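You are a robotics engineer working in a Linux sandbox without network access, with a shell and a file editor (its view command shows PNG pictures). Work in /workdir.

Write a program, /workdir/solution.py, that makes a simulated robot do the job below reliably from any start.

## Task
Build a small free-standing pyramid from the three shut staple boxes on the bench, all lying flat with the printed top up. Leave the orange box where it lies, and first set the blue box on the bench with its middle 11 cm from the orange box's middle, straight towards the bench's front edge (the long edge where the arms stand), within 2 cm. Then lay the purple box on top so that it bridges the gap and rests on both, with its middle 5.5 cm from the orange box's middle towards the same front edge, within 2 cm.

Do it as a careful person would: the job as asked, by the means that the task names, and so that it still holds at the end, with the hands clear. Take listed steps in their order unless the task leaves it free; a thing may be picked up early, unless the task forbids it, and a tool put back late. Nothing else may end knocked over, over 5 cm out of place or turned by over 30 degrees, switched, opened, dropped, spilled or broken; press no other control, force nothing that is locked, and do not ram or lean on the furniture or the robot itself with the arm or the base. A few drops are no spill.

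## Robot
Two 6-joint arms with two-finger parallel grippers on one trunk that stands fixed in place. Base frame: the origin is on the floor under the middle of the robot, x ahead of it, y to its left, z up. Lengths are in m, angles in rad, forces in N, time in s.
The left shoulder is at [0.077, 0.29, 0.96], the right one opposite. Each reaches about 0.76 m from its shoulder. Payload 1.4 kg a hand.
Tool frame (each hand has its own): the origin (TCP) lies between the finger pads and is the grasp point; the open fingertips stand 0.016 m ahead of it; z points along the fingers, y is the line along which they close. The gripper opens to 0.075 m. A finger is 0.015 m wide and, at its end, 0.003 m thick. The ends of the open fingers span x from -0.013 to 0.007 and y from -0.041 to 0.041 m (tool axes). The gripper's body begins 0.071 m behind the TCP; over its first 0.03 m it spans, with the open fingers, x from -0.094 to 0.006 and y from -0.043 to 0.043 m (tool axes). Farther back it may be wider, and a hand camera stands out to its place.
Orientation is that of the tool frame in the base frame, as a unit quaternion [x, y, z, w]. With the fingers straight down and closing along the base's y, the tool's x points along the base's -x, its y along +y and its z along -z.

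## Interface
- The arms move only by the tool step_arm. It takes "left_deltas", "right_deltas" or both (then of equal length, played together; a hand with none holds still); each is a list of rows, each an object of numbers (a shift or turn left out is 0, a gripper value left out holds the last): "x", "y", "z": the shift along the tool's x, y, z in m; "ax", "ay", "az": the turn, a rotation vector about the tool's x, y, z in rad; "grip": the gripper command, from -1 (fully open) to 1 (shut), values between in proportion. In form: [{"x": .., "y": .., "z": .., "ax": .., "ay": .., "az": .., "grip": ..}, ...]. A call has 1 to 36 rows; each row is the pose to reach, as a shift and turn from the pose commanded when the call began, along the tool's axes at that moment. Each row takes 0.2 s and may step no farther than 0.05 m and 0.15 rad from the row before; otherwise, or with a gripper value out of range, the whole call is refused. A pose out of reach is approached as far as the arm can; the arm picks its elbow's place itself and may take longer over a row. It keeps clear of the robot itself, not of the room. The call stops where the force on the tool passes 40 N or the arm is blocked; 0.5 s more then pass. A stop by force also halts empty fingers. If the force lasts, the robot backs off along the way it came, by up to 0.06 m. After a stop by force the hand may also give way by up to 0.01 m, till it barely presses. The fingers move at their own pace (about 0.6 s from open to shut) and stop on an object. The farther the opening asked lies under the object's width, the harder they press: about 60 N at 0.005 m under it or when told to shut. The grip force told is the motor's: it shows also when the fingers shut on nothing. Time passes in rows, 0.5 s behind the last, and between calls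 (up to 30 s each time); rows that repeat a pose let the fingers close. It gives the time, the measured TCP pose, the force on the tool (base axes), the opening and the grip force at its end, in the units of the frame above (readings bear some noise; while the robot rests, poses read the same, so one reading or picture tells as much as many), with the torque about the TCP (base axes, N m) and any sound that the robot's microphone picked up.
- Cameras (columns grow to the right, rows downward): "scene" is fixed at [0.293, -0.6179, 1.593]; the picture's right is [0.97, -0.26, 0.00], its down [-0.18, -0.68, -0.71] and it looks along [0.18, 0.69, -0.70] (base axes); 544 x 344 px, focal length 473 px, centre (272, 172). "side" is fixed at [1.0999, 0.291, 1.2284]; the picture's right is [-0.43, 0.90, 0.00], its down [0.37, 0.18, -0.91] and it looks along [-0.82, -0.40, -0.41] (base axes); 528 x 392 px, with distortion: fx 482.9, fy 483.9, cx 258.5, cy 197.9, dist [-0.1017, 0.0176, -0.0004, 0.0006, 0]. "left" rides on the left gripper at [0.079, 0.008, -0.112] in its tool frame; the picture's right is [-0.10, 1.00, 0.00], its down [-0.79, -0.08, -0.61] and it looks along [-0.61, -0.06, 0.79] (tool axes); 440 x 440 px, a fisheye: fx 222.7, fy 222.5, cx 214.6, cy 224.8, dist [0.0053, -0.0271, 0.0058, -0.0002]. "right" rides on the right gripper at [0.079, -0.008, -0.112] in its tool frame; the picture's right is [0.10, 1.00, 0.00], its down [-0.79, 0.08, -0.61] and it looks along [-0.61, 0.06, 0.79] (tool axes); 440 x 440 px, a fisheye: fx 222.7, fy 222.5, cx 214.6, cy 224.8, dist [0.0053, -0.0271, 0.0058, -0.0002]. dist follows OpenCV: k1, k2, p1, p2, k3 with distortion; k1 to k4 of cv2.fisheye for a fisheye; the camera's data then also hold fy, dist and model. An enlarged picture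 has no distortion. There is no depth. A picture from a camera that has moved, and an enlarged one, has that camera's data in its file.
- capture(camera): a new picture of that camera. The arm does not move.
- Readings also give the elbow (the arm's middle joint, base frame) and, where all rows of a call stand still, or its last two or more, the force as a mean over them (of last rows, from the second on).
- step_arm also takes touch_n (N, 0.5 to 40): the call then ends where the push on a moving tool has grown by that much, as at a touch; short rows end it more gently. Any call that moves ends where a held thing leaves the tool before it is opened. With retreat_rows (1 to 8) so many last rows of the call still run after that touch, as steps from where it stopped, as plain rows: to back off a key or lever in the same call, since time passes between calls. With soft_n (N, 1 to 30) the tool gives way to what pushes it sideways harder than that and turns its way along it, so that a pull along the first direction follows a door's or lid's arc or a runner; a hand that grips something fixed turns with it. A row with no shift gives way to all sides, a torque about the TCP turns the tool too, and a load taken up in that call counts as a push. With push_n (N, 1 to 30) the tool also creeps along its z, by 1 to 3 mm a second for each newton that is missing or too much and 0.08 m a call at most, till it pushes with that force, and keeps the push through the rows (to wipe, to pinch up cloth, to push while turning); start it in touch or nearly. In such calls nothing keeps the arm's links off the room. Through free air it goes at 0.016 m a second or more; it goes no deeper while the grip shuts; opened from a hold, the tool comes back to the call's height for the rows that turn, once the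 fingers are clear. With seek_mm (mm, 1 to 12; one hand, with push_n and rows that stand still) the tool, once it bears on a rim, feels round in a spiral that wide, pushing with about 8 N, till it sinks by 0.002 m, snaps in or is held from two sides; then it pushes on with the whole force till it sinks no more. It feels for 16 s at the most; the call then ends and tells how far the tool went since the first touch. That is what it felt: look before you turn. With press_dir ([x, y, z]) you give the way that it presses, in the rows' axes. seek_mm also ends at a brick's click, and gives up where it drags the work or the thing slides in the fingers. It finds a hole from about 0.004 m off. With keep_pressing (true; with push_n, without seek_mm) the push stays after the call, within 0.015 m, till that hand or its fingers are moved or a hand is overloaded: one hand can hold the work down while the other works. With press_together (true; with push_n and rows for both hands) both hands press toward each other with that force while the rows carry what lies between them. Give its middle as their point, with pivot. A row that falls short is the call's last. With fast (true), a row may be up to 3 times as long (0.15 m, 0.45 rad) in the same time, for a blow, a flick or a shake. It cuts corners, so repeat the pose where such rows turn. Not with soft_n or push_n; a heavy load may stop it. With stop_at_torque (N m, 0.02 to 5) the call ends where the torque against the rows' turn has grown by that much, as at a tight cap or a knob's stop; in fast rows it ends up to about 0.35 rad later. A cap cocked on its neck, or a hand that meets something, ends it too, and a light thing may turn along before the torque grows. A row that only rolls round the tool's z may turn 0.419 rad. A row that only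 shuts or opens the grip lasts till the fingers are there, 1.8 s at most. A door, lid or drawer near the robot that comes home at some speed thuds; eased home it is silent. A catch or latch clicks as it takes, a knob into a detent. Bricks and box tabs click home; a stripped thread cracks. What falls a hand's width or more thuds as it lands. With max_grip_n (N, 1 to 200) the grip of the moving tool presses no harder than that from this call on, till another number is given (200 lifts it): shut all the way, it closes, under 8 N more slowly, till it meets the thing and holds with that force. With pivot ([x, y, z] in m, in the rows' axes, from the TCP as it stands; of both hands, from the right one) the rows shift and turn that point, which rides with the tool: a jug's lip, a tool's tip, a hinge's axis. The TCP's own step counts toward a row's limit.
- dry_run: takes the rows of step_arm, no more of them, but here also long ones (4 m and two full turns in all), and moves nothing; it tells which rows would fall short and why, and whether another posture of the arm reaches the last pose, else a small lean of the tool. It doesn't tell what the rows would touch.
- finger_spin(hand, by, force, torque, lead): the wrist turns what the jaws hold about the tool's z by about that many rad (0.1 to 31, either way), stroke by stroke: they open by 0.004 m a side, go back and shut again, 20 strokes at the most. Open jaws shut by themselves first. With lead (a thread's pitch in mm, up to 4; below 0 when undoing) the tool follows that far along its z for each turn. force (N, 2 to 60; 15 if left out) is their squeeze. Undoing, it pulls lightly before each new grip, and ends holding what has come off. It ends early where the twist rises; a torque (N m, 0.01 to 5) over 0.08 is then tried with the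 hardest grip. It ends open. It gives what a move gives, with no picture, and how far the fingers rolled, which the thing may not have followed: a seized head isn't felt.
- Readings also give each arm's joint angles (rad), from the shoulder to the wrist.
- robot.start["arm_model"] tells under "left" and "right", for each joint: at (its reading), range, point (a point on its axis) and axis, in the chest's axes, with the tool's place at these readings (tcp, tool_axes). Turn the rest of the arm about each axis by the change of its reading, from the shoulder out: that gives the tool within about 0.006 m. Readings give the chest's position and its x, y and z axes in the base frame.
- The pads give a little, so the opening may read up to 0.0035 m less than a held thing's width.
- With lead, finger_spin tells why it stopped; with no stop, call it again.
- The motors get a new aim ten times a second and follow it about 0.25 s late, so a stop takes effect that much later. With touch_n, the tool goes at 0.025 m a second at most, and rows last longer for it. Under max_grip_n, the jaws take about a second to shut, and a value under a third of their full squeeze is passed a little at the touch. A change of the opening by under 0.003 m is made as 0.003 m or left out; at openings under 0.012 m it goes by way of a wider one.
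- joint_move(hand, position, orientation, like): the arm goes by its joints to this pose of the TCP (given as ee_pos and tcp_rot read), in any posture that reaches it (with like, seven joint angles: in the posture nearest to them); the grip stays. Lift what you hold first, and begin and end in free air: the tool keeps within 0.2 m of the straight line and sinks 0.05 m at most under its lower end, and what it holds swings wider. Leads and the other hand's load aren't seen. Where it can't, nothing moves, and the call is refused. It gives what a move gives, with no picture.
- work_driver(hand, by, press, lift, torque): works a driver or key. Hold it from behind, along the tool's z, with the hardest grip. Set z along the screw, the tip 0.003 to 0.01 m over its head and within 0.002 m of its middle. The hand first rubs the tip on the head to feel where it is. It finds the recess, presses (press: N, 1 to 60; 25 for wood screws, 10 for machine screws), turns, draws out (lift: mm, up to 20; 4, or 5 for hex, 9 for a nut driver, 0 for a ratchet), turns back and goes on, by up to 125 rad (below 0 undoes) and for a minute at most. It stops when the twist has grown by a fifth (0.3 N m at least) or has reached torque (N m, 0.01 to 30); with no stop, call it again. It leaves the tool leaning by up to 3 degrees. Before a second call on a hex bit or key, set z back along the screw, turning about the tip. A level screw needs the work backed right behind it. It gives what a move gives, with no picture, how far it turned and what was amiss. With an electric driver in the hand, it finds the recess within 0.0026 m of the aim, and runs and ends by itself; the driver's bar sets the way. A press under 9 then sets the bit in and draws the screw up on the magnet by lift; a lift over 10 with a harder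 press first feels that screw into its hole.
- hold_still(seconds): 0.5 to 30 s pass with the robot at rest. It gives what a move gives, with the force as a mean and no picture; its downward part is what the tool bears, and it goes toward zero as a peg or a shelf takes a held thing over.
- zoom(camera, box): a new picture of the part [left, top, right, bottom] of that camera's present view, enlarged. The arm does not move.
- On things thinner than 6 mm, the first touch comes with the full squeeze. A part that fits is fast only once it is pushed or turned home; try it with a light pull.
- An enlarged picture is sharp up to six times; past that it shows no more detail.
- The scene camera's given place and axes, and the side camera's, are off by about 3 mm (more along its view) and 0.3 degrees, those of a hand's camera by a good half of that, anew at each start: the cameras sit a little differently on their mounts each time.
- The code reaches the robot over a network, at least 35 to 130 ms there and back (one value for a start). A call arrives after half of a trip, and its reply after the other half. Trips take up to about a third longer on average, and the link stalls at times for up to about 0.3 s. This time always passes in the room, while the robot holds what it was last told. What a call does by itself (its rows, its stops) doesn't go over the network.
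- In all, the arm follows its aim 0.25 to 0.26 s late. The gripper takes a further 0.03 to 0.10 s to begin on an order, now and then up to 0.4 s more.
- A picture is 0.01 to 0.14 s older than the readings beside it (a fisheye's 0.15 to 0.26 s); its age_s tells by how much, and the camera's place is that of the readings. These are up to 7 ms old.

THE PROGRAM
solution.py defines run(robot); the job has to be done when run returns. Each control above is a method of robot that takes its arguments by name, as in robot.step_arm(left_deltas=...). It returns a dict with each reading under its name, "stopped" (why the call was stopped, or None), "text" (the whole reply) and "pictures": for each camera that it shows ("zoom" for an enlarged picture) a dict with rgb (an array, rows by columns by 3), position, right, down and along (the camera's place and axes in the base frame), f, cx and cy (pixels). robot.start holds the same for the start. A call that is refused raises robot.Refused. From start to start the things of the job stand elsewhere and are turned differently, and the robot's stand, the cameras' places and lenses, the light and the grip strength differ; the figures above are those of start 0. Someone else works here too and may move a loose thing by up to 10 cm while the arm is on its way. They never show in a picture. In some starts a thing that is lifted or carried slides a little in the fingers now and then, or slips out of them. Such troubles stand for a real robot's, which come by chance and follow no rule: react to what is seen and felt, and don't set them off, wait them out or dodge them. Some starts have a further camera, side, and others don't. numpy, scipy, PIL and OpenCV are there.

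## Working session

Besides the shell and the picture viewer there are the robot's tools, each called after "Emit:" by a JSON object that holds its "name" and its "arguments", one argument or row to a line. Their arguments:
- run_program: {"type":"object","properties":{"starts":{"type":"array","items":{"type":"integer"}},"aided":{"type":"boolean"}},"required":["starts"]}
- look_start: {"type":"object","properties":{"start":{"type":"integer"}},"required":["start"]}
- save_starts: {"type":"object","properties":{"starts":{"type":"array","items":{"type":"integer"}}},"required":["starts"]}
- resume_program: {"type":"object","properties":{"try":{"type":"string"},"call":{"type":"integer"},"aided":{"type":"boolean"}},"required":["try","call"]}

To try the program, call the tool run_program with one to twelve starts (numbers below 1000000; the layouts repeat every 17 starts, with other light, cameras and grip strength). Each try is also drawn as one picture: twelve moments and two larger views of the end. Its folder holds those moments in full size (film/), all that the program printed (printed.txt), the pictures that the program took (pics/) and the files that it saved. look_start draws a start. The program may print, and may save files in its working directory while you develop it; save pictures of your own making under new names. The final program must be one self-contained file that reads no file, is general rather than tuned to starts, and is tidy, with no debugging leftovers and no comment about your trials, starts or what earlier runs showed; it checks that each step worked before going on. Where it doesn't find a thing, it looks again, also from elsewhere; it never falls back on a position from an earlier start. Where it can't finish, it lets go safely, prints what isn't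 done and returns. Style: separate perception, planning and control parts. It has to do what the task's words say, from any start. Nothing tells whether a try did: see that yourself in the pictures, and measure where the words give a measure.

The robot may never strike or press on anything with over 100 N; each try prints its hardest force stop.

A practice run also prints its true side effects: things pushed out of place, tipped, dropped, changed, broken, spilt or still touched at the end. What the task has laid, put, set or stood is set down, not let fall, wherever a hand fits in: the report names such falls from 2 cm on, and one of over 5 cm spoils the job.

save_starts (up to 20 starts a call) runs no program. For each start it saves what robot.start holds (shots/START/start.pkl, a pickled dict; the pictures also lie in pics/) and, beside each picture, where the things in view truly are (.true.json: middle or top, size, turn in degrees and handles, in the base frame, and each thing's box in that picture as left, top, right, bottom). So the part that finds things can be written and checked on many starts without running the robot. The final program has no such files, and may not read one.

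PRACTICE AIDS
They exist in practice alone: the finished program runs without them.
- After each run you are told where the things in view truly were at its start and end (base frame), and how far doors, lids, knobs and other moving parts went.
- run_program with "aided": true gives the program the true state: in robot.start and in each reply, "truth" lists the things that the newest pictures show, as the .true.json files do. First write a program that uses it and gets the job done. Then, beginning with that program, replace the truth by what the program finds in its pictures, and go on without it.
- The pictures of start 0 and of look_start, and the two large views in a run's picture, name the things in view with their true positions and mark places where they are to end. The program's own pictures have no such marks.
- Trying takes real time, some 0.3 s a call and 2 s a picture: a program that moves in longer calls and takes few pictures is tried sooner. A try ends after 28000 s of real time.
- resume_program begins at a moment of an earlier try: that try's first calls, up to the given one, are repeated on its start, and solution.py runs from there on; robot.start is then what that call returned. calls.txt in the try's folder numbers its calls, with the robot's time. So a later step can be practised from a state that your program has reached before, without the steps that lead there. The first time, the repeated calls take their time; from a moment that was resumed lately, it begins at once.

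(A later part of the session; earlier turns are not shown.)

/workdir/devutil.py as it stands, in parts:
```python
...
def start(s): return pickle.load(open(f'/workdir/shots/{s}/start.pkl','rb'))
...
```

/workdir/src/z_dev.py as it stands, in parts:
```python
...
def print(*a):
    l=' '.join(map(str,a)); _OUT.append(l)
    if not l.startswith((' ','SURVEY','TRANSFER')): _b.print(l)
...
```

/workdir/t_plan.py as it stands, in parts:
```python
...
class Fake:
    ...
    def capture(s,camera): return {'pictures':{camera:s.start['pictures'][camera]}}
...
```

```bash
cd /workdir && cat runs/007_start19/log.txt | cut -c1-220
```

```text
  LOOK sc:b(0.94,0.86,1.0) sc:o(0.95,0.81,1.0) sc:p(0.94,0.79,1.0) ri:b(0.94,0.79,1.0) ri:p(0.98,0.83,0.9) ri:o(0.96,0.71,0.9) le:p(0.97,0.78,1.0) le:o(0.97,0.72,1.0) le:b(0.97,0.80,0.9) si:o(0.96,0.87,1.0) si:p(0.93,0.8
      blue [585.2 -368.3 796.7][-0.2 0.1 -0.0] lv 0
      orange [686.1 11.1 796.6][0.1 0.2 -0.1] lv 0
      purple [569.9 109.7 796.8][-0.0 0.1 -0.4] lv 0
      E l[5.1 -10.5 4.5][-3.2 -3.0 4.7] r[9.5 9.3 -5.1][0.9 2.4 -1.0]
SURVEY missing set() z 0.7817 front [-1000.0 4.9 0.0] t 0.0 cpu 6
TRANSFER ('blue', 'right', 'lean 35', '[0.0 0.0 7.0]', np.False_, False)
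  t10.2 l move->[453 274 1071] err [5.4 -18.2 1.3][-2.7 3.9 -2.4] F[-4.6, -1.6, -3.2] op 0.075 gf 0.1  
  t13.5 r move->[528 -368 886] err [3.2 1.6 20.3][0.2 -0.5 1.0] F[-0.8, -0.7, 0.9] op 0.075 gf 0.1  
  t14.5 r move->[528 -368 886] err [2.6 0.2 1.1][0.0 0.0 0.1] F[0.1, -0.7, 1.6] op 0.075 gf 0.1  
  LOOK ri:b(0.94,0.84,1.0)
      blue [579.2 -370.9 796.7][-0.0 -0.0 1.7] lv 0
      E r[-2.2 0.4 -7.5][0.5 2.8 -0.0]
  t16.3 r move->[568 -371 840] err [-2.6 -1.5 -1.1][-0.3 0.6 -0.5] F[-6.0, -0.5, 0.2] op 0.075 gf 0.0  
  LOOK ri:b(0.93,0.82,1.0)
      blue [579.4 -372.4 796.7][-0.0 -0.0 1.9] lv 0 in r tool [11.7 0.6 42.7]
      E r[-2.3 0.2 -7.5][0.2 3.0 -0.0]
  t19.0 r move->[579 -372 804] err [1.7 0.6 0.6][-0.2 0.4 -0.2] F[-5.2, -0.1, 2.4] op 0.075 gf 0.0 touch 
  LOOK ri:b(0.92,0.72,1.0)
      blue [579.7 -373.0 796.7][-0.0 -0.0 1.4] lv 0 in r tool [5.6 -1.4 6.1]
      E r[-2.6 0.4 -6.9][0.5 3.4 0.0]
  shut 0.0627 10.0 [-3.4, 0.7, 0.7]
  t22.9 r move->[583 -371 823] err [-3.6 0.3 -12.8][0.1 1.1 0.0] F[2.4, -0.9, -3.2] op 0.0627 gf 10.5  
  t24.2 r move->[583 -371 823] err [-0.4 1.0 0.6][0.1 0.0 0.0] F[-0.1, 0.1, -2.3] op 0.0627 gf 10.5  
  t30.1 r move->[565 14 823] err [3.8 -0.9 11.2][0.6 -1.4 0.5] F[-4.7, -5.0, 0.7] op 0.063 gf 6.8  
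  t31.1 r move->[565 14 823] err [0.7 -0.5 1.6][0.3 -0.1 -0.1] F[-5.7, -5.6, 0.3] op 0.063 gf 7.3  
  LOOK ri:b(0.90,0.69,1.0) le:b(0.94,0.88,0.4) le:o(0.97,0.89,0.8) sc:o(0.96,0.87,1.0) sc:b(0.92,0.86,0.8) si:o(0.96,0.86,1.0) si:b(0.90,0.85,0.9)
      blue [567.0 7.3 815.5][-2.5 -1.4 -1.7] lv None in r tool [6.2 -0.0 6.0]
      orange [682.5 13.1 796.5][-0.0 0.3 -0.1] lv 0
      E l[-0.7 -0.7 10.3][-2.6 -3.1 3.9] r[0.9 -5.2 -8.0][-2.3 3.8 -1.4]
  t33.8 r move->[574 14 813] err [-0.3 3.5 -0.2][-0.8 -0.3 -0.2] F[-6.9, -4.7, 0.4] op 0.063 gf 7.2  
  LOOK ri:b(0.89,0.68,1.0) le:b(0.91,0.63,0.5) le:o(0.97,0.85,0.6) sc:o(0.96,0.86,1.0) sc:b(0.92,0.87,0.7) si:o(0.96,0.86,1.0) si:b(0.90,0.85,0.8)
      blue [572.5 19.0 804.7][-0.6 -0.7 -0.4] lv None in r tool [6.3 -0.4 6.9]
      orange [683.5 12.9 796.6][-0.0 0.4 -0.1] lv 0
      E l[0.5 -3.9 8.7][-2.5 -3.2 4.1] r[0.5 -2.5 -7.1][-2.5 2.9 -1.4]
  t36.5 r move->[575 14 814] err [-0.7 0.7 -5.0][-0.1 0.4 0.1] F[1.7, 1.1, 0.5] op 0.063 gf 7.3  
  LOOK ri:b(0.89,0.70,1.0) ri:o(0.97,0.72,0.3) le:b(0.93,0.88,0.5) le:o(0.97,0.84,0.7) sc:o(0.96,0.86,1.0) sc:b(0.92,0.87,0.6) si:o(0.96,0.86,1.0) si:b(0.90,0.86,0.7)
      blue [572.6 13.9 799.4][-0.2 0.3 -0.2] lv None in r tool [6.7 0.1 6.4]
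      orange [683.9 12.7 796.6][-0.0 0.4 -0.0] lv 0
      E l[1.2 -3.0 8.8][-2.5 -3.2 4.0] r[0.9 -3.2 -7.6][-2.3 2.6 -1.5]
  t39.4 r move->[576 13 802] err [-0.5 1.1 5.5][0.1 -0.0 0.2] F[-5.0, -4.1, 0.5] op 0.063 gf 6.7 touch stopped in row 3 (right hand): the force on the tool changed by as much as was asked; the commanded pose now lies on 
  LOOK ri:b(0.85,0.70,1.0) ri:o(0.97,0.77,0.3) le:o(0.96,0.84,0.7) sc:o(0.96,0.86,1.0) sc:b(0.92,0.87,0.6) si:o(0.96,0.86,1.0) si:b(0.91,0.86,0.7)
      blue [573.3 12.4 798.6][-0.2 0.5 -0.2] lv None in r tool [7.1 -0.2 5.3]
      orange [683.7 12.1 796.5][0.0 0.4 -0.1] lv 0
      E l[2.8 0.2 13.1][-2.4 -2.9 3.5] r[1.7 -4.8 -7.9][-2.2 2.5 -1.4]
  open 0.075 [-3.6, -2.3, 0.0]
  t44.1 r move->[566 12 840] err [0.7 -2.7 -10.5][-0.3 0.4 0.0] F[4.4, 2.5, -1.2] op 0.075 gf 0.1  
  t45.6 r move->[538 12 931] err [-5.3 -4.3 -1.3][-0.0 0.5 0.1] F[5.4, 3.3, 1.2] op 0.075 gf 0.0  
  LOOK sc:o(0.94,0.80,1.0) sc:b(0.94,0.84,0.8) sc:p(0.94,0.79,0.8) ri:b(0.93,0.85,1.0) ri:p(0.93,0.84,0.9) ri:o(0.97,0.78,0.7) le:p(0.97,0.85,0.8) le:b(0.94,0.83,0.8) le:o(0.97,0.77,0.7) si:o(0.96,0.86,1.0) si:b(0.95,0.8
      blue [576.7 12.7 796.6][0.0 -0.0 -0.2] lv 0
      orange [687.0 11.7 796.5][-0.0 0.2 -0.3] lv 0
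      purple [570.9 110.1 796.9][-0.1 0.1 -0.6] lv 0
      E l[3.4 -4.9 10.1][-2.0 -3.6 3.8] r[7.5 -5.8 -11.6][-2.3 1.5 -2.0]
SURVEY missing set() z 0.7817 front [-1000.0 4.9 0.0] t 45.6 cpu 15
TRANSFER ('purple', 'left', 'lean 50', '[0.0 0.0 7.0]', np.False_, False)
  t53.1 r move->[454 -249 1071] err [4.5 -2.2 -12.2][-0.3 -1.6 -0.5] F[-0.3, 0.1, -1.5] op 0.075 gf 0.0  
  t55.9 l move->[494 111 872] err [-22.3 9.3 -0.8][0.9 -0.7 -0.4] F[0.2, 0.7, 1.8] op 0.075 gf 0.2  
  t56.9 l move->[494 111 872] err [-3.3 0.1 -4.3][0.8 -0.2 0.2] F[-5.0, 2.5, 1.0] op 0.075 gf 0.2  
  LOOK le:p(0.97,0.78,1.0)
      purple [571.3 111.6 796.6][0.1 -0.0 -3.1] lv 0
      E l[1.0 -1.5 16.7][-5.5 -3.5 -0.0]
  t58.9 l move->[555 112 840] err [-3.7 -1.2 -4.9][-0.7 0.4 -0.2] F[-3.8, 2.0, 0.7] op 0.075 gf 0.0  
  LOOK le:p(0.95,0.69,1.0)
      purple [574.2 113.8 796.6][0.1 0.0 -3.4] lv 0 in l tool [13.6 3.2 41.8]
      E l[1.1 -1.6 15.9][-5.3 -3.8 -0.0]
  t60.3 l move->[557 115 840] err [2.6 -0.6 2.1][-0.3 -0.5 0.3] F[-4.3, 1.2, 0.8] op 0.075 gf 0.0  
  LOOK le:p(0.94,0.74,1.0)
      purple [573.8 114.3 796.6][0.0 0.0 -3.4] lv 0 in l tool [26.5 0.8 39.7]
      E l[1.0 -1.4 16.6][-5.2 -3.7 -0.0]
  t63.2 l move->[574 114 804] err [-6.1 6.2 -2.0][0.9 0.4 0.1] F[-3.9, 0.6, 1.9] op 0.075 gf 0.1 touch 
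the purple box is not where it was
  open 0.075 [-4.8, 1.4, 1.5]
  t66.4 l move->[553 121 833] err [8.5 -1.0 -6.5][-0.0 0.0 -0.3] F[3.1, -0.4, -1.2] op 0.075 gf 0.1  
  t67.9 l move->[513 123 920] err [3.4 -7.9 0.2][0.2 1.0 -0.3] F[1.4, 0.1, -3.1] op 0.075 gf 0.1  
  open 0.075 [-0.3, 0.5, -0.1]
  LOOK sc:o(0.94,0.80,1.0) sc:b(0.94,0.85,0.8) sc:p(0.95,0.80,0.8) ri:b(0.94,0.87,1.0) ri:o(0.97,0.77,0.8) ri:p(0.97,0.88,0.7) le:p(0.95,0.78,1.0) le:b(0.94,0.85,0.9) le:o(0.98,0.79,0.6) si:o(0.96,0.87,1.0) si:p(0.94,0.8
      blue [576.7 11.0 796.7][0.0 0.1 -0.2] lv 0
      orange [687.5 10.2 796.6][0.0 0.3 -0.1] lv 0
      purple [570.2 111.0 796.7][0.1 0.1 -1.4] lv 0
      E l[1.3 -7.9 14.4][-5.2 -4.0 3.2] r[5.2 5.6 -11.5][-0.8 3.1 -1.9]
SURVEY missing set() z 0.7817 front [-1000.0 4.9 0.0] t 68.7 cpu 21
TRANSFER ('purple', 'left', 'lean 50', '[0.0 0.0 7.0]', np.False_, False)
  t75.0 r move->[455 -251 1071] err [-1.0 1.8 -1.3][0.6 0.0 0.3] F[0.4, 0.5, -2.7] op 0.075 gf 0.1  
  t76.2 l move->[494 113 872] err [-1.8 5.5 7.0][0.1 -0.0 0.5] F[4.1, -1.2, -0.2] op 0.075 gf 0.1  
  LOOK le:p(0.97,0.76,1.0)
      purple [568.5 112.9 796.6][0.0 0.0 -4.4] lv 0
      E l[1.0 -1.5 16.0][-5.4 -3.5 -0.0]
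  t78.2 l move->[552 114 840] err [-7.5 2.3 1.1][-0.4 -0.0 -0.0] F[-3.9, 1.4, 1.3] op 0.075 gf 0.1  
  LOOK le:p(0.96,0.74,1.0)
      purple [572.6 116.2 796.6][0.0 0.0 -4.3] lv 0 in l tool [16.1 2.1 50.1]
      E l[1.0 -1.4 16.3][-5.2 -3.7 -0.0]
  t79.5 l move->[556 117 840] err [2.1 -1.1 0.8][-0.6 -0.9 -0.2] F[-3.1, 1.1, 0.8] op 0.075 gf 0.0  
  LOOK le:p(0.94,0.72,1.0)
      purple [573.0 116.6 796.6][0.0 0.0 -4.4] lv 0 in l tool [25.0 1.5 39.6]
      E l[0.9 -1.2 16.9][-5.1 -3.7 -0.0]
  t82.4 l move->[573 117 804] err [-2.3 3.2 -2.8][0.5 0.3 0.1] F[-3.2, 0.9, 1.2] op 0.075 gf 0.1 touch 
  LOOK le:p(0.96,0.55,0.9)
      purple [568.6 121.8 796.6][0.1 0.0 2.4] lv 0 in l tool [3.4 1.9 0.3]
      E l[1.0 -1.6 15.5][-5.4 -3.4 0.0]
  t84.1 l move->[569 122 804] err [2.7 1.3 -0.0][0.3 -0.9 -0.3] F[-4.0, 2.7, 0.8] op 0.075 gf 0.0  
  LOOK le:p(0.96,0.55,1.0)
      purple [570.2 121.4 796.6][0.1 0.0 3.5] lv 0 in l tool [6.0 -1.6 3.4]
      E l[0.9 -1.4 15.3][-5.8 -3.6 -0.0]
  shut 0.0631 8.5 [-2.4, 2.2, 0.2]
  t88.2 l move->[572 123 822] err [-3.6 1.0 -14.5][0.7 1.6 0.0] F[-0.3, 0.7, -2.4] op 0.0631 gf 8.1  
  t89.6 l move->[572 123 822] err [-0.0 -2.1 0.1][0.2 0.0 -0.1] F[2.3, -0.4, -1.9] op 0.0631 gf 8.1  
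  t90.9 l move->[585 99 822] err [4.4 -2.3 13.3][-1.2 -1.6 -0.1] F[-8.0, 4.2, 1.9] op 0.0631 gf 8.1  
  t91.8 l move->[585 99 822] err [-0.2 -0.3 0.3][0.0 -0.1 0.2] F[-4.7, 3.0, 1.5] op 0.0631 gf 9.0  
  t93.0 l move->[585 99 846] err [-3.2 1.2 -19.1][1.0 1.9 0.3] F[0.7, 0.2, -4.3] op 0.0631 gf 8.4  
  t94.2 l move->[585 99 846] err [1.7 -2.4 3.0][-0.1 -0.1 -0.1] F[-0.9, 0.9, -3.2] op 0.0631 gf 8.3  
  t96.8 l move->[635 12 846] err [4.4 -0.2 9.9][-1.1 -1.7 -0.3] F[5.5, -3.0, 1.1] op 0.0629 gf 7.5  
  t97.8 l move->[635 12 846] err [-2.3 2.0 -3.9][0.3 0.5 -0.0] F[-5.0, 4.2, 0.4] op 0.0629 gf 7.7  
  LOOK le:p(0.97,0.68,0.9) le:b(0.84,0.72,0.8) ri:p(0.82,0.84,0.5) ri:b(0.87,0.87,0.7) ri:o(0.93,0.87,0.5) sc:p(0.84,0.82,0.8) sc:o(0.93,0.85,0.8) si:p(0.81,0.82,0.9) si:o(0.92,0.84,0.8)
      blue [572.8 11.3 796.8][0.0 0.1 0.5] lv 0
      orange [686.3 11.4 796.4][0.0 0.3 -0.1] lv 0
      purple [623.1 13.4 829.4][0.0 -2.5 1.0] lv None in l tool [4.6 1.0 2.6]
      E l[-7.0 -3.1 7.5][-6.0 0.7 2.0] r[0.8 0.5 -8.7][-0.6 3.2 -1.7]
  t101.4 l move->[633 11 840] err [-6.3 -0.0 -11.8][1.3 1.4 0.5] F[3.9, -2.5, -0.9] op 0.0629 gf 7.1  
  LOOK le:p(0.97,0.69,0.9) le:b(0.91,0.83,0.5) ri:p(0.85,0.88,0.6) ri:b(0.89,0.87,0.9) ri:o(0.86,0.90,0.4) sc:p(0.85,0.83,0.8) sc:o(0.92,0.86,0.7) si:p(0.82,0.82,0.9) si:o(0.90,0.86,0.8)
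      blue [568.8 13.6 796.5][0.0 0.2 0.5] lv 0
      orange [680.8 13.4 796.6][0.1 0.4 -0.2] lv 0
      purple [640.7 -1.7 852.1][-1.1 -2.1 -0.3] lv None in l tool [7.6 -0.2 5.7]
      E l[8.9 -15.2 41.5][-8.3 -3.5 2.5] r[0.8 2.4 -12.0][-0.2 3.7 -1.6]
  t106.0 l move->[627 14 844] err [26.1 -17.1 70.2][-6.6 -10.8 0.0] F[-12.1, 5.2, 3.9] op 0.063 gf 7.5  
  LOOK le:p(0.97,0.55,1.0) ri:p(0.82,0.84,0.5) ri:b(0.87,0.88,0.6) ri:o(0.95,0.87,0.7) sc:p(0.84,0.80,0.7) sc:o(0.95,0.86,0.9) si:p(0.84,0.78,0.9) si:o(0.95,0.86,0.9)
      blue [579.0 16.6 796.8][-0.1 -0.1 1.8] lv 0 in l tool [50.4 -9.3 1.6]
      orange [692.2 9.9 796.6][0.1 0.1 -0.1] lv 0
      purple [607.8 25.2 827.6][-0.2 0.6 0.0] lv None in l tool [7.9 -3.9 5.5]
      E l[-42.9 21.3 -33.4][-1.8 -0.0 8.1] r[13.7 -0.7 -11.1][-0.2 3.8 -1.6]
    NOTE heard: thud
  t110.2 l move->[637 14 844] err [-60.5 35.8 -79.2][7.4 12.7 0.5] F[4.7, -2.6, -2.9] op 0.063 gf 8.1  
  LOOK le:p(0.98,0.55,1.0) ri:b(0.83,0.61,0.9) si:o(0.81,0.78,1.0) si:p(0.83,0.83,0.3)
      blue [565.1 13.9 796.6][0.0 -0.0 3.6] lv 0 in l tool [48.5 8.8 -14.8]
      orange [695.0 15.4 796.6][-0.0 0.1 -0.5] lv 0
      purple [604.1 -0.8 809.0][5.5 3.0 -6.8] lv None in l tool [11.8 2.8 7.6]
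      E l[-20.4 -30.4 36.9][-4.2 -9.5 -8.7] r[-1.4 -1.3 -4.2][-1.8 2.0 0.0]
  t115.0 l move->[605 -5 852] err [14.2 -7.8 7.2][-3.2 -5.4 -0.1] F[-1.1, 0.6, -0.9] op 0.0629 gf 8.0  
  t115.8 l move->[605 -5 852] err [10.9 -5.9 27.0][-3.0 -5.0 -0.1] F[-5.0, 3.3, 3.0] op 0.0629 gf 7.3  
  t117.0 l move->[605 -5 852] err [6.1 -3.4 11.8][-2.2 -2.9 0.2] F[-0.6, 1.3, 3.8] op 0.063 gf 7.9  
  t117.7 l move->[641 13 853] err [-31.9 -20.1 6.9][3.8 0.7 -6.2] F[-2.8, 1.6, 3.6] op 0.063 gf 7.7  
  t118.7 l move->[641 13 853] err [-30.6 -19.0 6.9][3.3 0.9 -5.7] F[-0.5, 0.9, 3.8] op 0.063 gf 8.3  
  t119.7 l move->[641 13 853] err [-23.9 -14.8 7.5][1.9 -0.1 -3.9] F[-1.3, -2.5, 6.1] op 0.0629 gf 7.4  
  LOOK le:p(0.97,0.55,1.0) le:b(0.88,0.78,0.8) ri:p(0.86,0.85,0.6) ri:b(0.88,0.88,0.7) ri:o(0.94,0.86,0.5) sc:p(0.85,0.81,0.7) sc:o(0.95,0.86,0.7) si:p(0.85,0.79,0.9) si:o(0.95,0.86,0.7)
      blue [571.2 16.0 796.9][0.0 -0.4 0.9] lv 0
      orange [686.2 12.2 796.4][0.1 0.3 -0.2] lv 0
      purple [622.4 22.1 825.5][-0.7 1.7 3.8] lv None in l tool [12.3 1.0 6.3]
      E l[-12.4 -5.2 16.5][-6.3 -7.3 2.5] r[3.9 0.4 -9.3][-0.5 3.5 -1.5]
  t123.8 l move->[634 12 848] err [5.8 6.6 15.0][-2.4 -2.3 2.3] F[-5.2, 1.4, 8.4] op 0.0629 gf 8.0  
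  LOOK le:p(0.97,0.55,1.0) ri:p(0.85,0.86,0.6) ri:b(0.89,0.87,0.7) ri:o(0.93,0.87,0.5) sc:p(0.84,0.81,0.7) sc:o(0.94,0.86,0.7) si:p(0.83,0.80,0.9) si:o(0.95,0.86,0.6)
      blue [574.2 15.2 796.8][0.0 -0.1 1.4] lv 0
      orange [688.6 10.6 796.5][0.1 0.3 -0.3] lv 0
      purple [633.6 21.7 826.0][-0.2 1.0 0.6] lv None in l tool [5.5 -0.1 3.3]
      E l[-18.8 -0.7 -15.0][-4.0 -3.1 1.6] r[5.9 -0.7 -8.8][-0.5 3.4 -1.6]
  t128.0 l move->[635 11 841] err [-15.4 18.2 -38.1][2.7 5.6 0.5] F[-2.0, 0.4, 3.8] op 0.063 gf 7.6  
  t128.7 l move->[635 11 829] err [-16.1 19.1 -27.7][2.8 6.0 0.5] F[-1.7, 0.6, 4.0] op 0.063 gf 8.0 touch 
  LOOK ri:b(0.84,0.61,1.0) ri:p(0.85,0.86,0.4) ri:o(0.92,0.87,0.4) sc:p(0.83,0.82,0.4) si:p(0.86,0.82,0.5)
      blue [562.3 10.5 796.7][0.0 -0.0 2.1] lv 0 in l tool [42.7 -20.5 -36.5]
      orange [683.8 5.5 796.6][-0.0 0.1 1.1] lv 0
      purple [636.0 16.9 823.0][-0.6 1.4 1.6] lv None in l tool [-28.1 -12.1 -3.5]
      E r[-3.2 -3.9 -7.3][-1.0 3.2 -0.9]
  open 0.075 [0.4, -0.3, -2.0]
  t134.9 l move->[601 33 807] err [13.4 -7.3 23.5][-2.0 -3.3 -0.4] F[-9.1, 5.9, 1.2] op 0.075 gf 0.1  
  t136.5 l move->[566 31 896] err [-4.0 0.2 -11.7][2.0 3.2 -0.1] F[7.0, -3.4, 0.4] op 0.075 gf 0.0  
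  LOOK sc:p(0.91,0.80,1.0) sc:o(0.95,0.77,0.7) sc:b(0.93,0.88,0.3) ri:p(0.93,0.86,1.0) ri:b(0.92,0.84,0.7) ri:o(0.95,0.77,0.4) le:p(0.95,0.77,1.0) le:b(0.90,0.82,0.8) si:p(0.92,0.84,1.0) si:o(0.95,0.85,0.6)
      blue [573.0 16.4 796.9][0.1 0.1 1.1] lv 0
      orange [694.4 7.2 796.6][0.0 0.3 0.7] lv 0
      purple [639.5 15.2 826.4][0.0 -0.0 -1.3] lv 1
      E l[-6.4 -2.2 7.7][-5.4 -4.1 3.8] r[5.3 2.4 -7.7][-0.7 3.4 -1.7]
SURVEY missing set() z 0.7816 front [-1000.0 4.9 0.0] t 136.5 cpu 45
done
```

```bash
cd /workdir && export OMP_NUM_THREADS=1 OPENBLAS_NUM_THREADS=1; ls runs/007_start19 runs/007_start19/film; sed -n 85,135p runs/007_start19/calls.txt | cut -c1-250; cat viz.py
```

```text
runs/007_start19:
calls.txt
film
film.png
fits.pkl
log.txt
pics
printed.txt
solution.py

runs/007_start19/film:
00_0s.png
01_10s.png
02_22s.png
03_37s.png
04_46s.png
05_59s.png
06_75s.png
07_88s.png
08_101s.png
09_117s.png
10_133s.png
11_137s.png
85 98.0 s zoom
86 98.1 s zoom
87 98.2 s zoom
88 101.4 s step_arm
89 101.4 s capture
90 101.5 s zoom
91 101.7 s zoom
92 101.8 s zoom
93 106.0 s step_arm
94 106.0 s capture
95 106.2 s zoom
96 106.3 s zoom
97 106.4 s zoom
98 110.2 s step_arm
99 110.2 s capture
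100 110.4 s zoom
101 110.5 s zoom
102 110.6 s zoom
103 115.0 s step_arm
104 115.8 s step_arm
105 117.0 s step_arm
106 117.7 s step_arm
107 118.7 s step_arm
108 119.7 s step_arm
109 119.8 s capture
110 119.9 s zoom
111 120.0 s zoom
112 120.1 s zoom
113 123.8 s step_arm
114 123.8 s capture
115 124.0 s zoom
116 124.2 s zoom
117 124.3 s zoom
118 128.0 s step_arm
119 128.7 s step_arm
120 128.8 s capture
121 128.9 s zoom
122 129.0 s zoom
123 129.1 s zoom
124 132.9 s step_arm
125 134.9 s step_arm
126 136.5 s step_arm
127 136.6 s capture
128 136.7 s capture
129 136.8 s capture
130 136.9 s capture
import numpy as np,cv2
def tile(G,s,label='',guess=None,T=190):
    """observed patch with outline | model, hidden pixels in green"""
    f=G['BoxFitter'](s.picture,s.name,s.pose if guess is None else guess,getattr(s,'hiders',()))
    out=f._compare(f._paint_shares(s.pose)[0],0.6); model=out[0]
    inv=np.linalg.inv(f.CHANNELS.T)
    o=np.clip(f.patch.rgb*[85,95,130],0,255).astype(np.uint8); m=np.clip((model@inv)*[85,95,130],0,255).astype(np.uint8)
    m[f.free==0]=(0,70,0)
    k=T/max(o.shape[:2]); o=cv2.resize(o,None,fx=k,fy=k,interpolation=cv2.INTER_CUBIC); m=cv2.resize(m,None,fx=k,fy=k)
    for p in f.patch.project(G['transform'](s.pose,G['CORNERS'])): cv2.circle(o,tuple(np.int32((p+.5)*k)),1,(255,255,0),-1)
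    t=np.zeros((T+12,2*T,3),np.uint8); t[12:12+o.shape[0],:o.shape[1]]=o; t[12:12+o.shape[0],T:T+o.shape[1]]=m
    cv2.putText(t,f'{label} {s.name} m{s.match:.2f} l{s.lettering:.2f} c{s.colour:.2f} s{s.seen:.2f}',(2,10),0,0.4,(255,255,255),1)
    return t[...,::-1]
def sheet(tiles,out,cols=4):
    while len(tiles)%cols: tiles.append(np.zeros_like(tiles[0]))
    cv2.imwrite(out,np.vstack([np.hstack(tiles[i:i+cols]) for i in range(0,len(tiles),cols)]))
```

View /workdir/runs/007_start19/film.png

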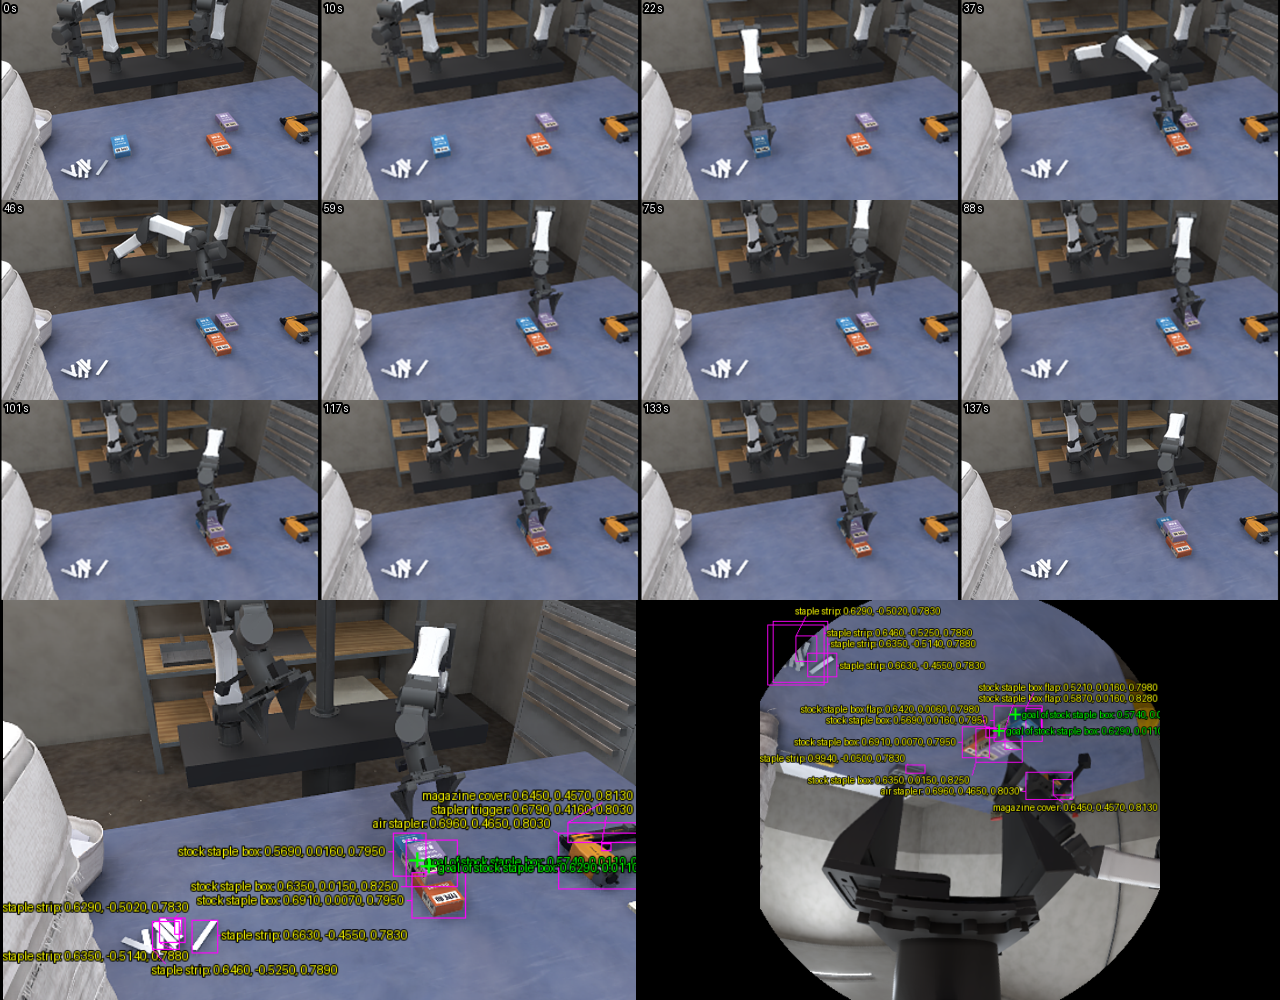

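```bash
cd /workdir && cp solution.py /tmp/sol_dev.py && cat > solution.py <<'E'
import numpy as np
def show(tag,r):
    print(tag,r['time_s'],r['left_ee_pos'],r['left_tcp_rot'],r['left_joint angles'],r['left_elbow'],r['left_force'],r['left_torque'],r.get('stopped'))
def run(robot):
    show('start',robot.start)
    print(robot.start.get('arm_model',{}).get('left',{}).get('range'))
    for i in range(6):
        show('still',robot.hold_still(seconds=0.5))
    for i in range(3):
        show('cap',robot.capture(camera='left'))
    for i in range(3):
        show('still',robot.hold_still(seconds=1.0))
E
```

```text
(no output)
```

Emit:
{"name": "resume_program", "arguments": {
  "try": "007_start19",
  "call": 93
}}

```text
start 19: the program crashed; ended at 112 s after 7 calls; force stops 0; side effects: stockmm is still touched; picture: runs/008_start19/film.png
truly, at the start (base frame, m): stock staple box middle [0.583, -0.371, 0.795], turned -90.0 degrees; main bench top [0.76, -0.51, 0.78], turned -90.0 degrees; stock staple box middle [0.566, 0.11, 0.795], turned -90.0 degrees; stock staple box flap middle [0.518, 0.11, 0.798], turned to -0.0 degrees (shut 0.0, open 90.0); stock staple box flap middle [0.535, -0.371, 0.798], turned to -0.0 degrees (shut 0.0, open 90.0); seat wadding middle [0.279, -0.829, 0.841], its own corners [[0.355, -0.68, 0.852], [0.181, -0.95, 0.854], [0.181, -1.007, 0.829], [0.392, -0.661, 0.829]], 86% lying open; stock staple box flap middle [0.636, 0.011, 0.798], turned to -0.0 degrees (shut 0.0, open 90.0)
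truly, at the end (base frame, m): stock staple box middle [0.568, 0.016, 0.795], turned -90.0 degrees; main bench top [0.76, -0.51, 0.78], turned -90.0 degrees; stock staple box middle [0.612, 0.021, 0.827], turned -90.0 degrees; stock staple box flap middle [0.636, 0.011, 0.798], turned to -0.0 degrees (shut 0.0, open 90.0); stock staple box flap middle [0.564, 0.021, 0.83], turned to -0.0 degrees (shut 0.0, open 90.0); stock staple box middle [0.684, 0.011, 0.795], turned -90.0 degrees; stock staple box flap middle [0.52, 0.016, 0.798], turned to -0.0 degrees (shut 0.0, open 90.0); staple strip middle [0.994, -0.05, 0.783], turned -90.0 degrees; stapler trigger middle [0.679, 0.416, 0.803], turned to -0.0 degrees (shut 0.0, open 17.0); staple strip middle [0.663, -0.455, 0.783], turned 143.0 degrees; air stapler middle [0.696, 0.465, 0.803], turned 88.0 degrees; staple strip middle [0.629, -0.502, 0.783], turned 172.0 degrees; staple strip middle [0.635, -0.514, 0.788], turned -155.0 degrees; magazine cover middle [0.645, 0.457, 0.813], slid to 0.0 (shut 0.0, open 0.095); staple strip middle [0.646, -0.525, 0.789], turned -153.0 degrees; staple tray middle [1.05, -0.05, 0.794], turned -90.0 degrees
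truly, parts that move: stock staple box flap turns from 0 (shut) to 90 (open) degrees: -0 at the start, -0 to -0 on the way, -0 at the end; stock staple box flap turns from 0 (shut) to 90 (open) degrees: -0 at the start, -0 to -0 on the way, -0 at the end; stock staple box flap turns from 0 (shut) to 90 (open) degrees: -0 at the start, -0 to -0 on the way, -0 at the end; magazine cover slides from 0 (shut) to 95 (open) mm: 0 at the start, 0 to 0 on the way, 0 at the end; stapler trigger turns from 0 (shut) to 17 (open) degrees: -0 at the start, -0 to -0 on the way, -0 at the end; orange stapler catch slides from 0 (shut) to 10 (open) mm: -0 at the start, -0 to -0 on the way, -0 at the end; stock staple box flap turns from 0 (shut) to 90 (open) degrees: -0 at the start, -0 to -0 on the way, -0 at the end; stock staple box flap turns from 0 (shut) to 90 (open) degrees: -0 at the start, -0 to -0 on the way, -0 at the end
start 106.0 [0.6507, 0.0081, 0.8708] [0.024, 0.9, 0.003, 0.436] [0.539, 1.152, 0.0, 0.696, 0.463, 1.97, 0.307] [0.2841, 0.166, 1.0667] [-12.0, 4.8, 4.1] [-0.01, -0.23, 0.0] None
[[-2.58309, 3.01942], [-1.53589, 2.05949], [0.0, 0.0], [0.03491, 3.05433], [-1.53589, 1.53589], [0.03491, 3.10669], [-2.05949, 2.05949]]
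still 107.0 [0.6466, 0.0121, 0.8769] [0.025, 0.904, 0.013, 0.426] [0.539, 1.152, 0.0, 0.66, 0.527, 1.981, 0.307] [0.2841, 0.1661, 1.0682] [-14.0, 7.3, 8.4] [-0.15, -0.03, -0.17] None
still 108.1 [0.6307, 0.0226, 0.8394] [0.037, 0.922, 0.038, 0.384] [0.538, 1.178, 0.0, 0.702, 0.565, 1.981, 0.307] [0.2871, 0.1652, 1.061] [-14.3, 8.2, 1.8] [-0.11, -0.17, -0.02] None
still 109.2 [0.625, 0.0257, 0.8231] [0.042, 0.928, 0.045, 0.367] [0.538, 1.199, 0.0, 0.705, 0.579, 1.977, 0.307] [0.289, 0.1639, 1.0561] [-13.2, 7.0, -0.5] [0.01, -0.12, 0.04] None
still 110.2 [0.6251, 0.0258, 0.8231] [0.042, 0.928, 0.044, 0.367] [0.538, 1.199, 0.0, 0.705, 0.579, 1.977, 0.307] [0.289, 0.1639, 1.0561] [-14.7, 7.6, 0.9] [0.0, -0.14, 0.05] None
still 111.3 [0.6252, 0.0259, 0.8231] [0.042, 0.928, 0.044, 0.367] [0.536, 1.199, 0.0, 0.703, 0.579, 1.977, 0.307] [0.289, 0.1639, 1.0561] [-14.1, 7.1, -0.5] [-0.01, -0.14, 0.02] None
still 112.4 [0.6253, 0.0259, 0.8231] [0.042, 0.928, 0.044, 0.367] [0.536, 1.199, 0.0, 0.703, 0.579, 1.977, 0.307] [0.289, 0.1639, 1.0561] [-12.9, 6.9, 0.1] [0.02, -0.1, 0.07] None
Traceback (most recent call last):
  File "solution.py", line 10, in run
    show('cap',robot.capture(camera='left'))
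    ~~~~^^^^^^^^^^^^^^^^^^^^^^^^^^^^^^^^^^^^
  File "solution.py", line 3, in show
    print(tag,r['time_s'],r['left_ee_pos'],r['left_tcp_rot'],r['left_joint angles'],r['left_elbow'],r['left_force'],r['left_torque'],r.get('stopped'))
              ~^^^^^^^^^^
KeyError: 'time_s'
```

```bash
cd /workdir && cat > solution.py <<'E'
import numpy as np
def show(tag,r):
    print(tag,r['time_s'],r['left_ee_pos'],r['left_tcp_rot'],r['left_joint angles'],r['left_force'],r.get('stopped'))
def run(robot):
    show('start',robot.start)
    print(robot.start['text'])
    for i in range(14):
        r=robot.capture(camera='left')
        print(r['pictures']['left']['position'],r['pictures']['left']['along'], r['text'][:100] if i==0 else '')
    for i in range(7):
        show('still',robot.hold_still(seconds=0.5))
E
```

```text
(no output)
```

Emit:
{"name": "resume_program", "arguments": {
  "try": "007_start19",
  "call": 88
}}

```text
start 19: the program ran to its end; ended at 110 s after 21 calls; force stops 0; side effects: stockmm is still touched; picture: runs/009_start19/film.png
truly, at the start (base frame, m): stock staple box middle [0.583, -0.371, 0.795], turned -90.0 degrees; main bench top [0.76, -0.51, 0.78], turned -90.0 degrees; stock staple box middle [0.566, 0.11, 0.795], turned -90.0 degrees; stock staple box flap middle [0.518, 0.11, 0.798], turned to -0.0 degrees (shut 0.0, open 90.0); stock staple box flap middle [0.535, -0.371, 0.798], turned to -0.0 degrees (shut 0.0, open 90.0); seat wadding middle [0.279, -0.829, 0.841], its own corners [[0.355, -0.68, 0.852], [0.181, -0.95, 0.854], [0.181, -1.007, 0.829], [0.392, -0.661, 0.829]], 86% lying open; stock staple box flap middle [0.636, 0.011, 0.798], turned to -0.0 degrees (shut 0.0, open 90.0)
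truly, at the end (base frame, m): stock staple box middle [0.572, 0.011, 0.795], turned -90.0 degrees; main bench top [0.76, -0.51, 0.78], turned -90.0 degrees; stock staple box middle [0.614, 0.012, 0.825], turned -90.0 degrees; stock staple box flap middle [0.636, 0.011, 0.798], turned to 0.5 degrees (shut 0.0, open 90.0); stock staple box flap middle [0.566, 0.012, 0.828], turned to -0.0 degrees (shut 0.0, open 90.0); stock staple box middle [0.684, 0.011, 0.795], turned -90.0 degrees; stock staple box flap middle [0.524, 0.011, 0.798], turned to -0.0 degrees (shut 0.0, open 90.0); staple strip middle [0.994, -0.05, 0.783], turned -90.0 degrees; stapler trigger middle [0.679, 0.416, 0.803], turned to -0.0 degrees (shut 0.0, open 17.0); staple strip middle [0.663, -0.455, 0.783], turned 143.0 degrees; air stapler middle [0.696, 0.465, 0.803], turned 88.0 degrees; staple strip middle [0.629, -0.502, 0.783], turned 172.0 degrees; staple strip middle [0.635, -0.514, 0.788], turned -155.0 degrees; staple tray middle [1.05, -0.05, 0.794], turned -90.0 degrees; staple strip middle [0.646, -0.525, 0.789], turned -153.0 degrees; magazine cover middle [0.645, 0.457, 0.813], slid to 0.0 (shut 0.0, open 0.095)
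truly, parts that move: stock staple box flap turns from 0 (shut) to 90 (open) degrees: -0 at the start, -0 to -0 on the way, -0 at the end; stock staple box flap turns from 0 (shut) to 90 (open) degrees: -0 at the start, -0 to -0 on the way, -0 at the end; stock staple box flap turns from 0 (shut) to 90 (open) degrees: -0 at the start, -0 to -0 on the way, -0 at the end; magazine cover slides from 0 (shut) to 95 (open) mm: 0 at the start, 0 to 0 on the way, 0 at the end; stapler trigger turns from 0 (shut) to 17 (open) degrees: -0 at the start, -0 to -0 on the way, -0 at the end; orange stapler catch slides from 0 (shut) to 10 (open) mm: -0 at the start, -0 to -0 on the way, -0 at the end; stock staple box flap turns from 0 (shut) to 90 (open) degrees: -0 at the start, -0 to -0 on the way, -0 at the end; stock staple box flap turns from 0 (shut) to 90 (open) degrees: -0 at the start, -0 to -0 on the way, -0 at the end
 0.044, 0.364] [0.546, 1.401, 0.0, 0.309, 0.78, 1.977, 0.311] [3.1, -3.1, -1.0] None
time_s: 101.4
left_ee_pos: [0.6331, 0.0139, 0.82]
left_tcp_rot: [0.045, 0.929, 0.044, 0.364]
left_force: [3.1, -3.1, -1.0]
left_torque: [0.08, 0.09, -0.03]
left_opening: 0.0629
left_grasp_force: 7.6
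left_joint angles: [0.546, 1.401, 0.0, 0.309, 0.78, 1.977, 0.311]
left_elbow: [0.2991, 0.154, 1.0047]
right_ee_pos: [0.4489, -0.2555, 1.0834]
right_tcp_rot: [-0.284, 0.899, 0.094, 0.319]
right_force: [0.9, 0.8, -0.4]
right_torque: [0.04, -0.02, -0.02]
right_opening: 0.075
right_grasp_force: 0.1
right_joint angles: [0.017, 0.112, 0.0, 1.379, 1.056, 1.223, -0.485]
right_elbow: [0.109, -0.299, 1.2221]
left joints allow a turn about the tool's z of: [0.0, -1.745]
chest position: [0.0, -0.0002, 0.96]
chest axes: [[1.0, 0.0, 0.0], [0.0, 1.0, 0.0], [0.0, 0.0, 1.0]]
[0.4992 0.0241 0.8463] [ 0.9794 -0.0916 -0.1799] taken
[0.4979 0.0249 0.8414] [ 0.9776 -0.0902 -0.1903] 
[0.4965 0.0256 0.8368] [ 0.9756 -0.0889 -0.2009] 
[0.4957 0.0265 0.8338] [ 0.974  -0.0881 -0.2087] 
[0.4947 0.0268 0.8328] [ 0.9731 -0.0876 -0.2129] 
[0.4946 0.0268 0.833 ] [ 0.973  -0.0876 -0.2134] 
[0.4951 0.0268 0.8342] [ 0.9736 -0.0877 -0.2107] 
[0.4957 0.0261 0.8359] [ 0.9745 -0.0882 -0.2065] 
[0.4962 0.0257 0.8376] [ 0.9753 -0.089  -0.2019] 
[0.4967 0.0254 0.8385] [ 0.9761 -0.0891 -0.1981] 
[0.4969 0.0253 0.8388] [ 0.9764 -0.0892 -0.1967] 
[0.4969 0.0253 0.8386] [ 0.9764 -0.0892 -0.1969] 
[0.4968 0.0254 0.8381] [ 0.9761 -0.0891 -0.1981] 
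[0.4966 0.0257 0.837 ] [ 0.9757 -0.0894 -0.2002] 
still 103.5 [0.6333, 0.0134, 0.8137] [0.046, 0.929, 0.045, 0.364] [0.546, 1.412, 0.0, 0.311, 0.771, 1.977, 0.311] [4.3, -2.1, -3.5] None
still 104.6 [0.6332, 0.0136, 0.8137] [0.046, 0.93, 0.044, 0.363] [0.546, 1.412, 0.0, 0.311, 0.771, 1.977, 0.311] [4.9, -3.8, -2.8] None
still 105.7 [0.641, 0.0093, 0.8254] [0.04, 0.923, 0.034, 0.382] [0.546, 1.4, 0.0, 0.309, 0.738, 1.977, 0.311] [5.0, -2.8, -1.5] None
still 106.7 [0.641, 0.0093, 0.8254] [0.04, 0.923, 0.034, 0.382] [0.546, 1.4, 0.0, 0.309, 0.738, 1.977, 0.311] [5.5, -3.2, -0.8] None
still 107.8 [0.6409, 0.0094, 0.8254] [0.04, 0.923, 0.034, 0.382] [0.546, 1.4, 0.0, 0.309, 0.738, 1.977, 0.311] [4.2, -3.1, -0.7] None
still 108.9 [0.6404, 0.0098, 0.8252] [0.041, 0.923, 0.035, 0.38] [0.546, 1.391, 0.0, 0.326, 0.733, 1.977, 0.311] [-1.9, 0.5, -0.9] None
still 109.9 [0.6402, 0.0099, 0.8252] [0.041, 0.923, 0.035, 0.38] [0.546, 1.391, 0.0, 0.326, 0.733, 1.977, 0.311] [-1.3, -1.0, -1.6] None
```

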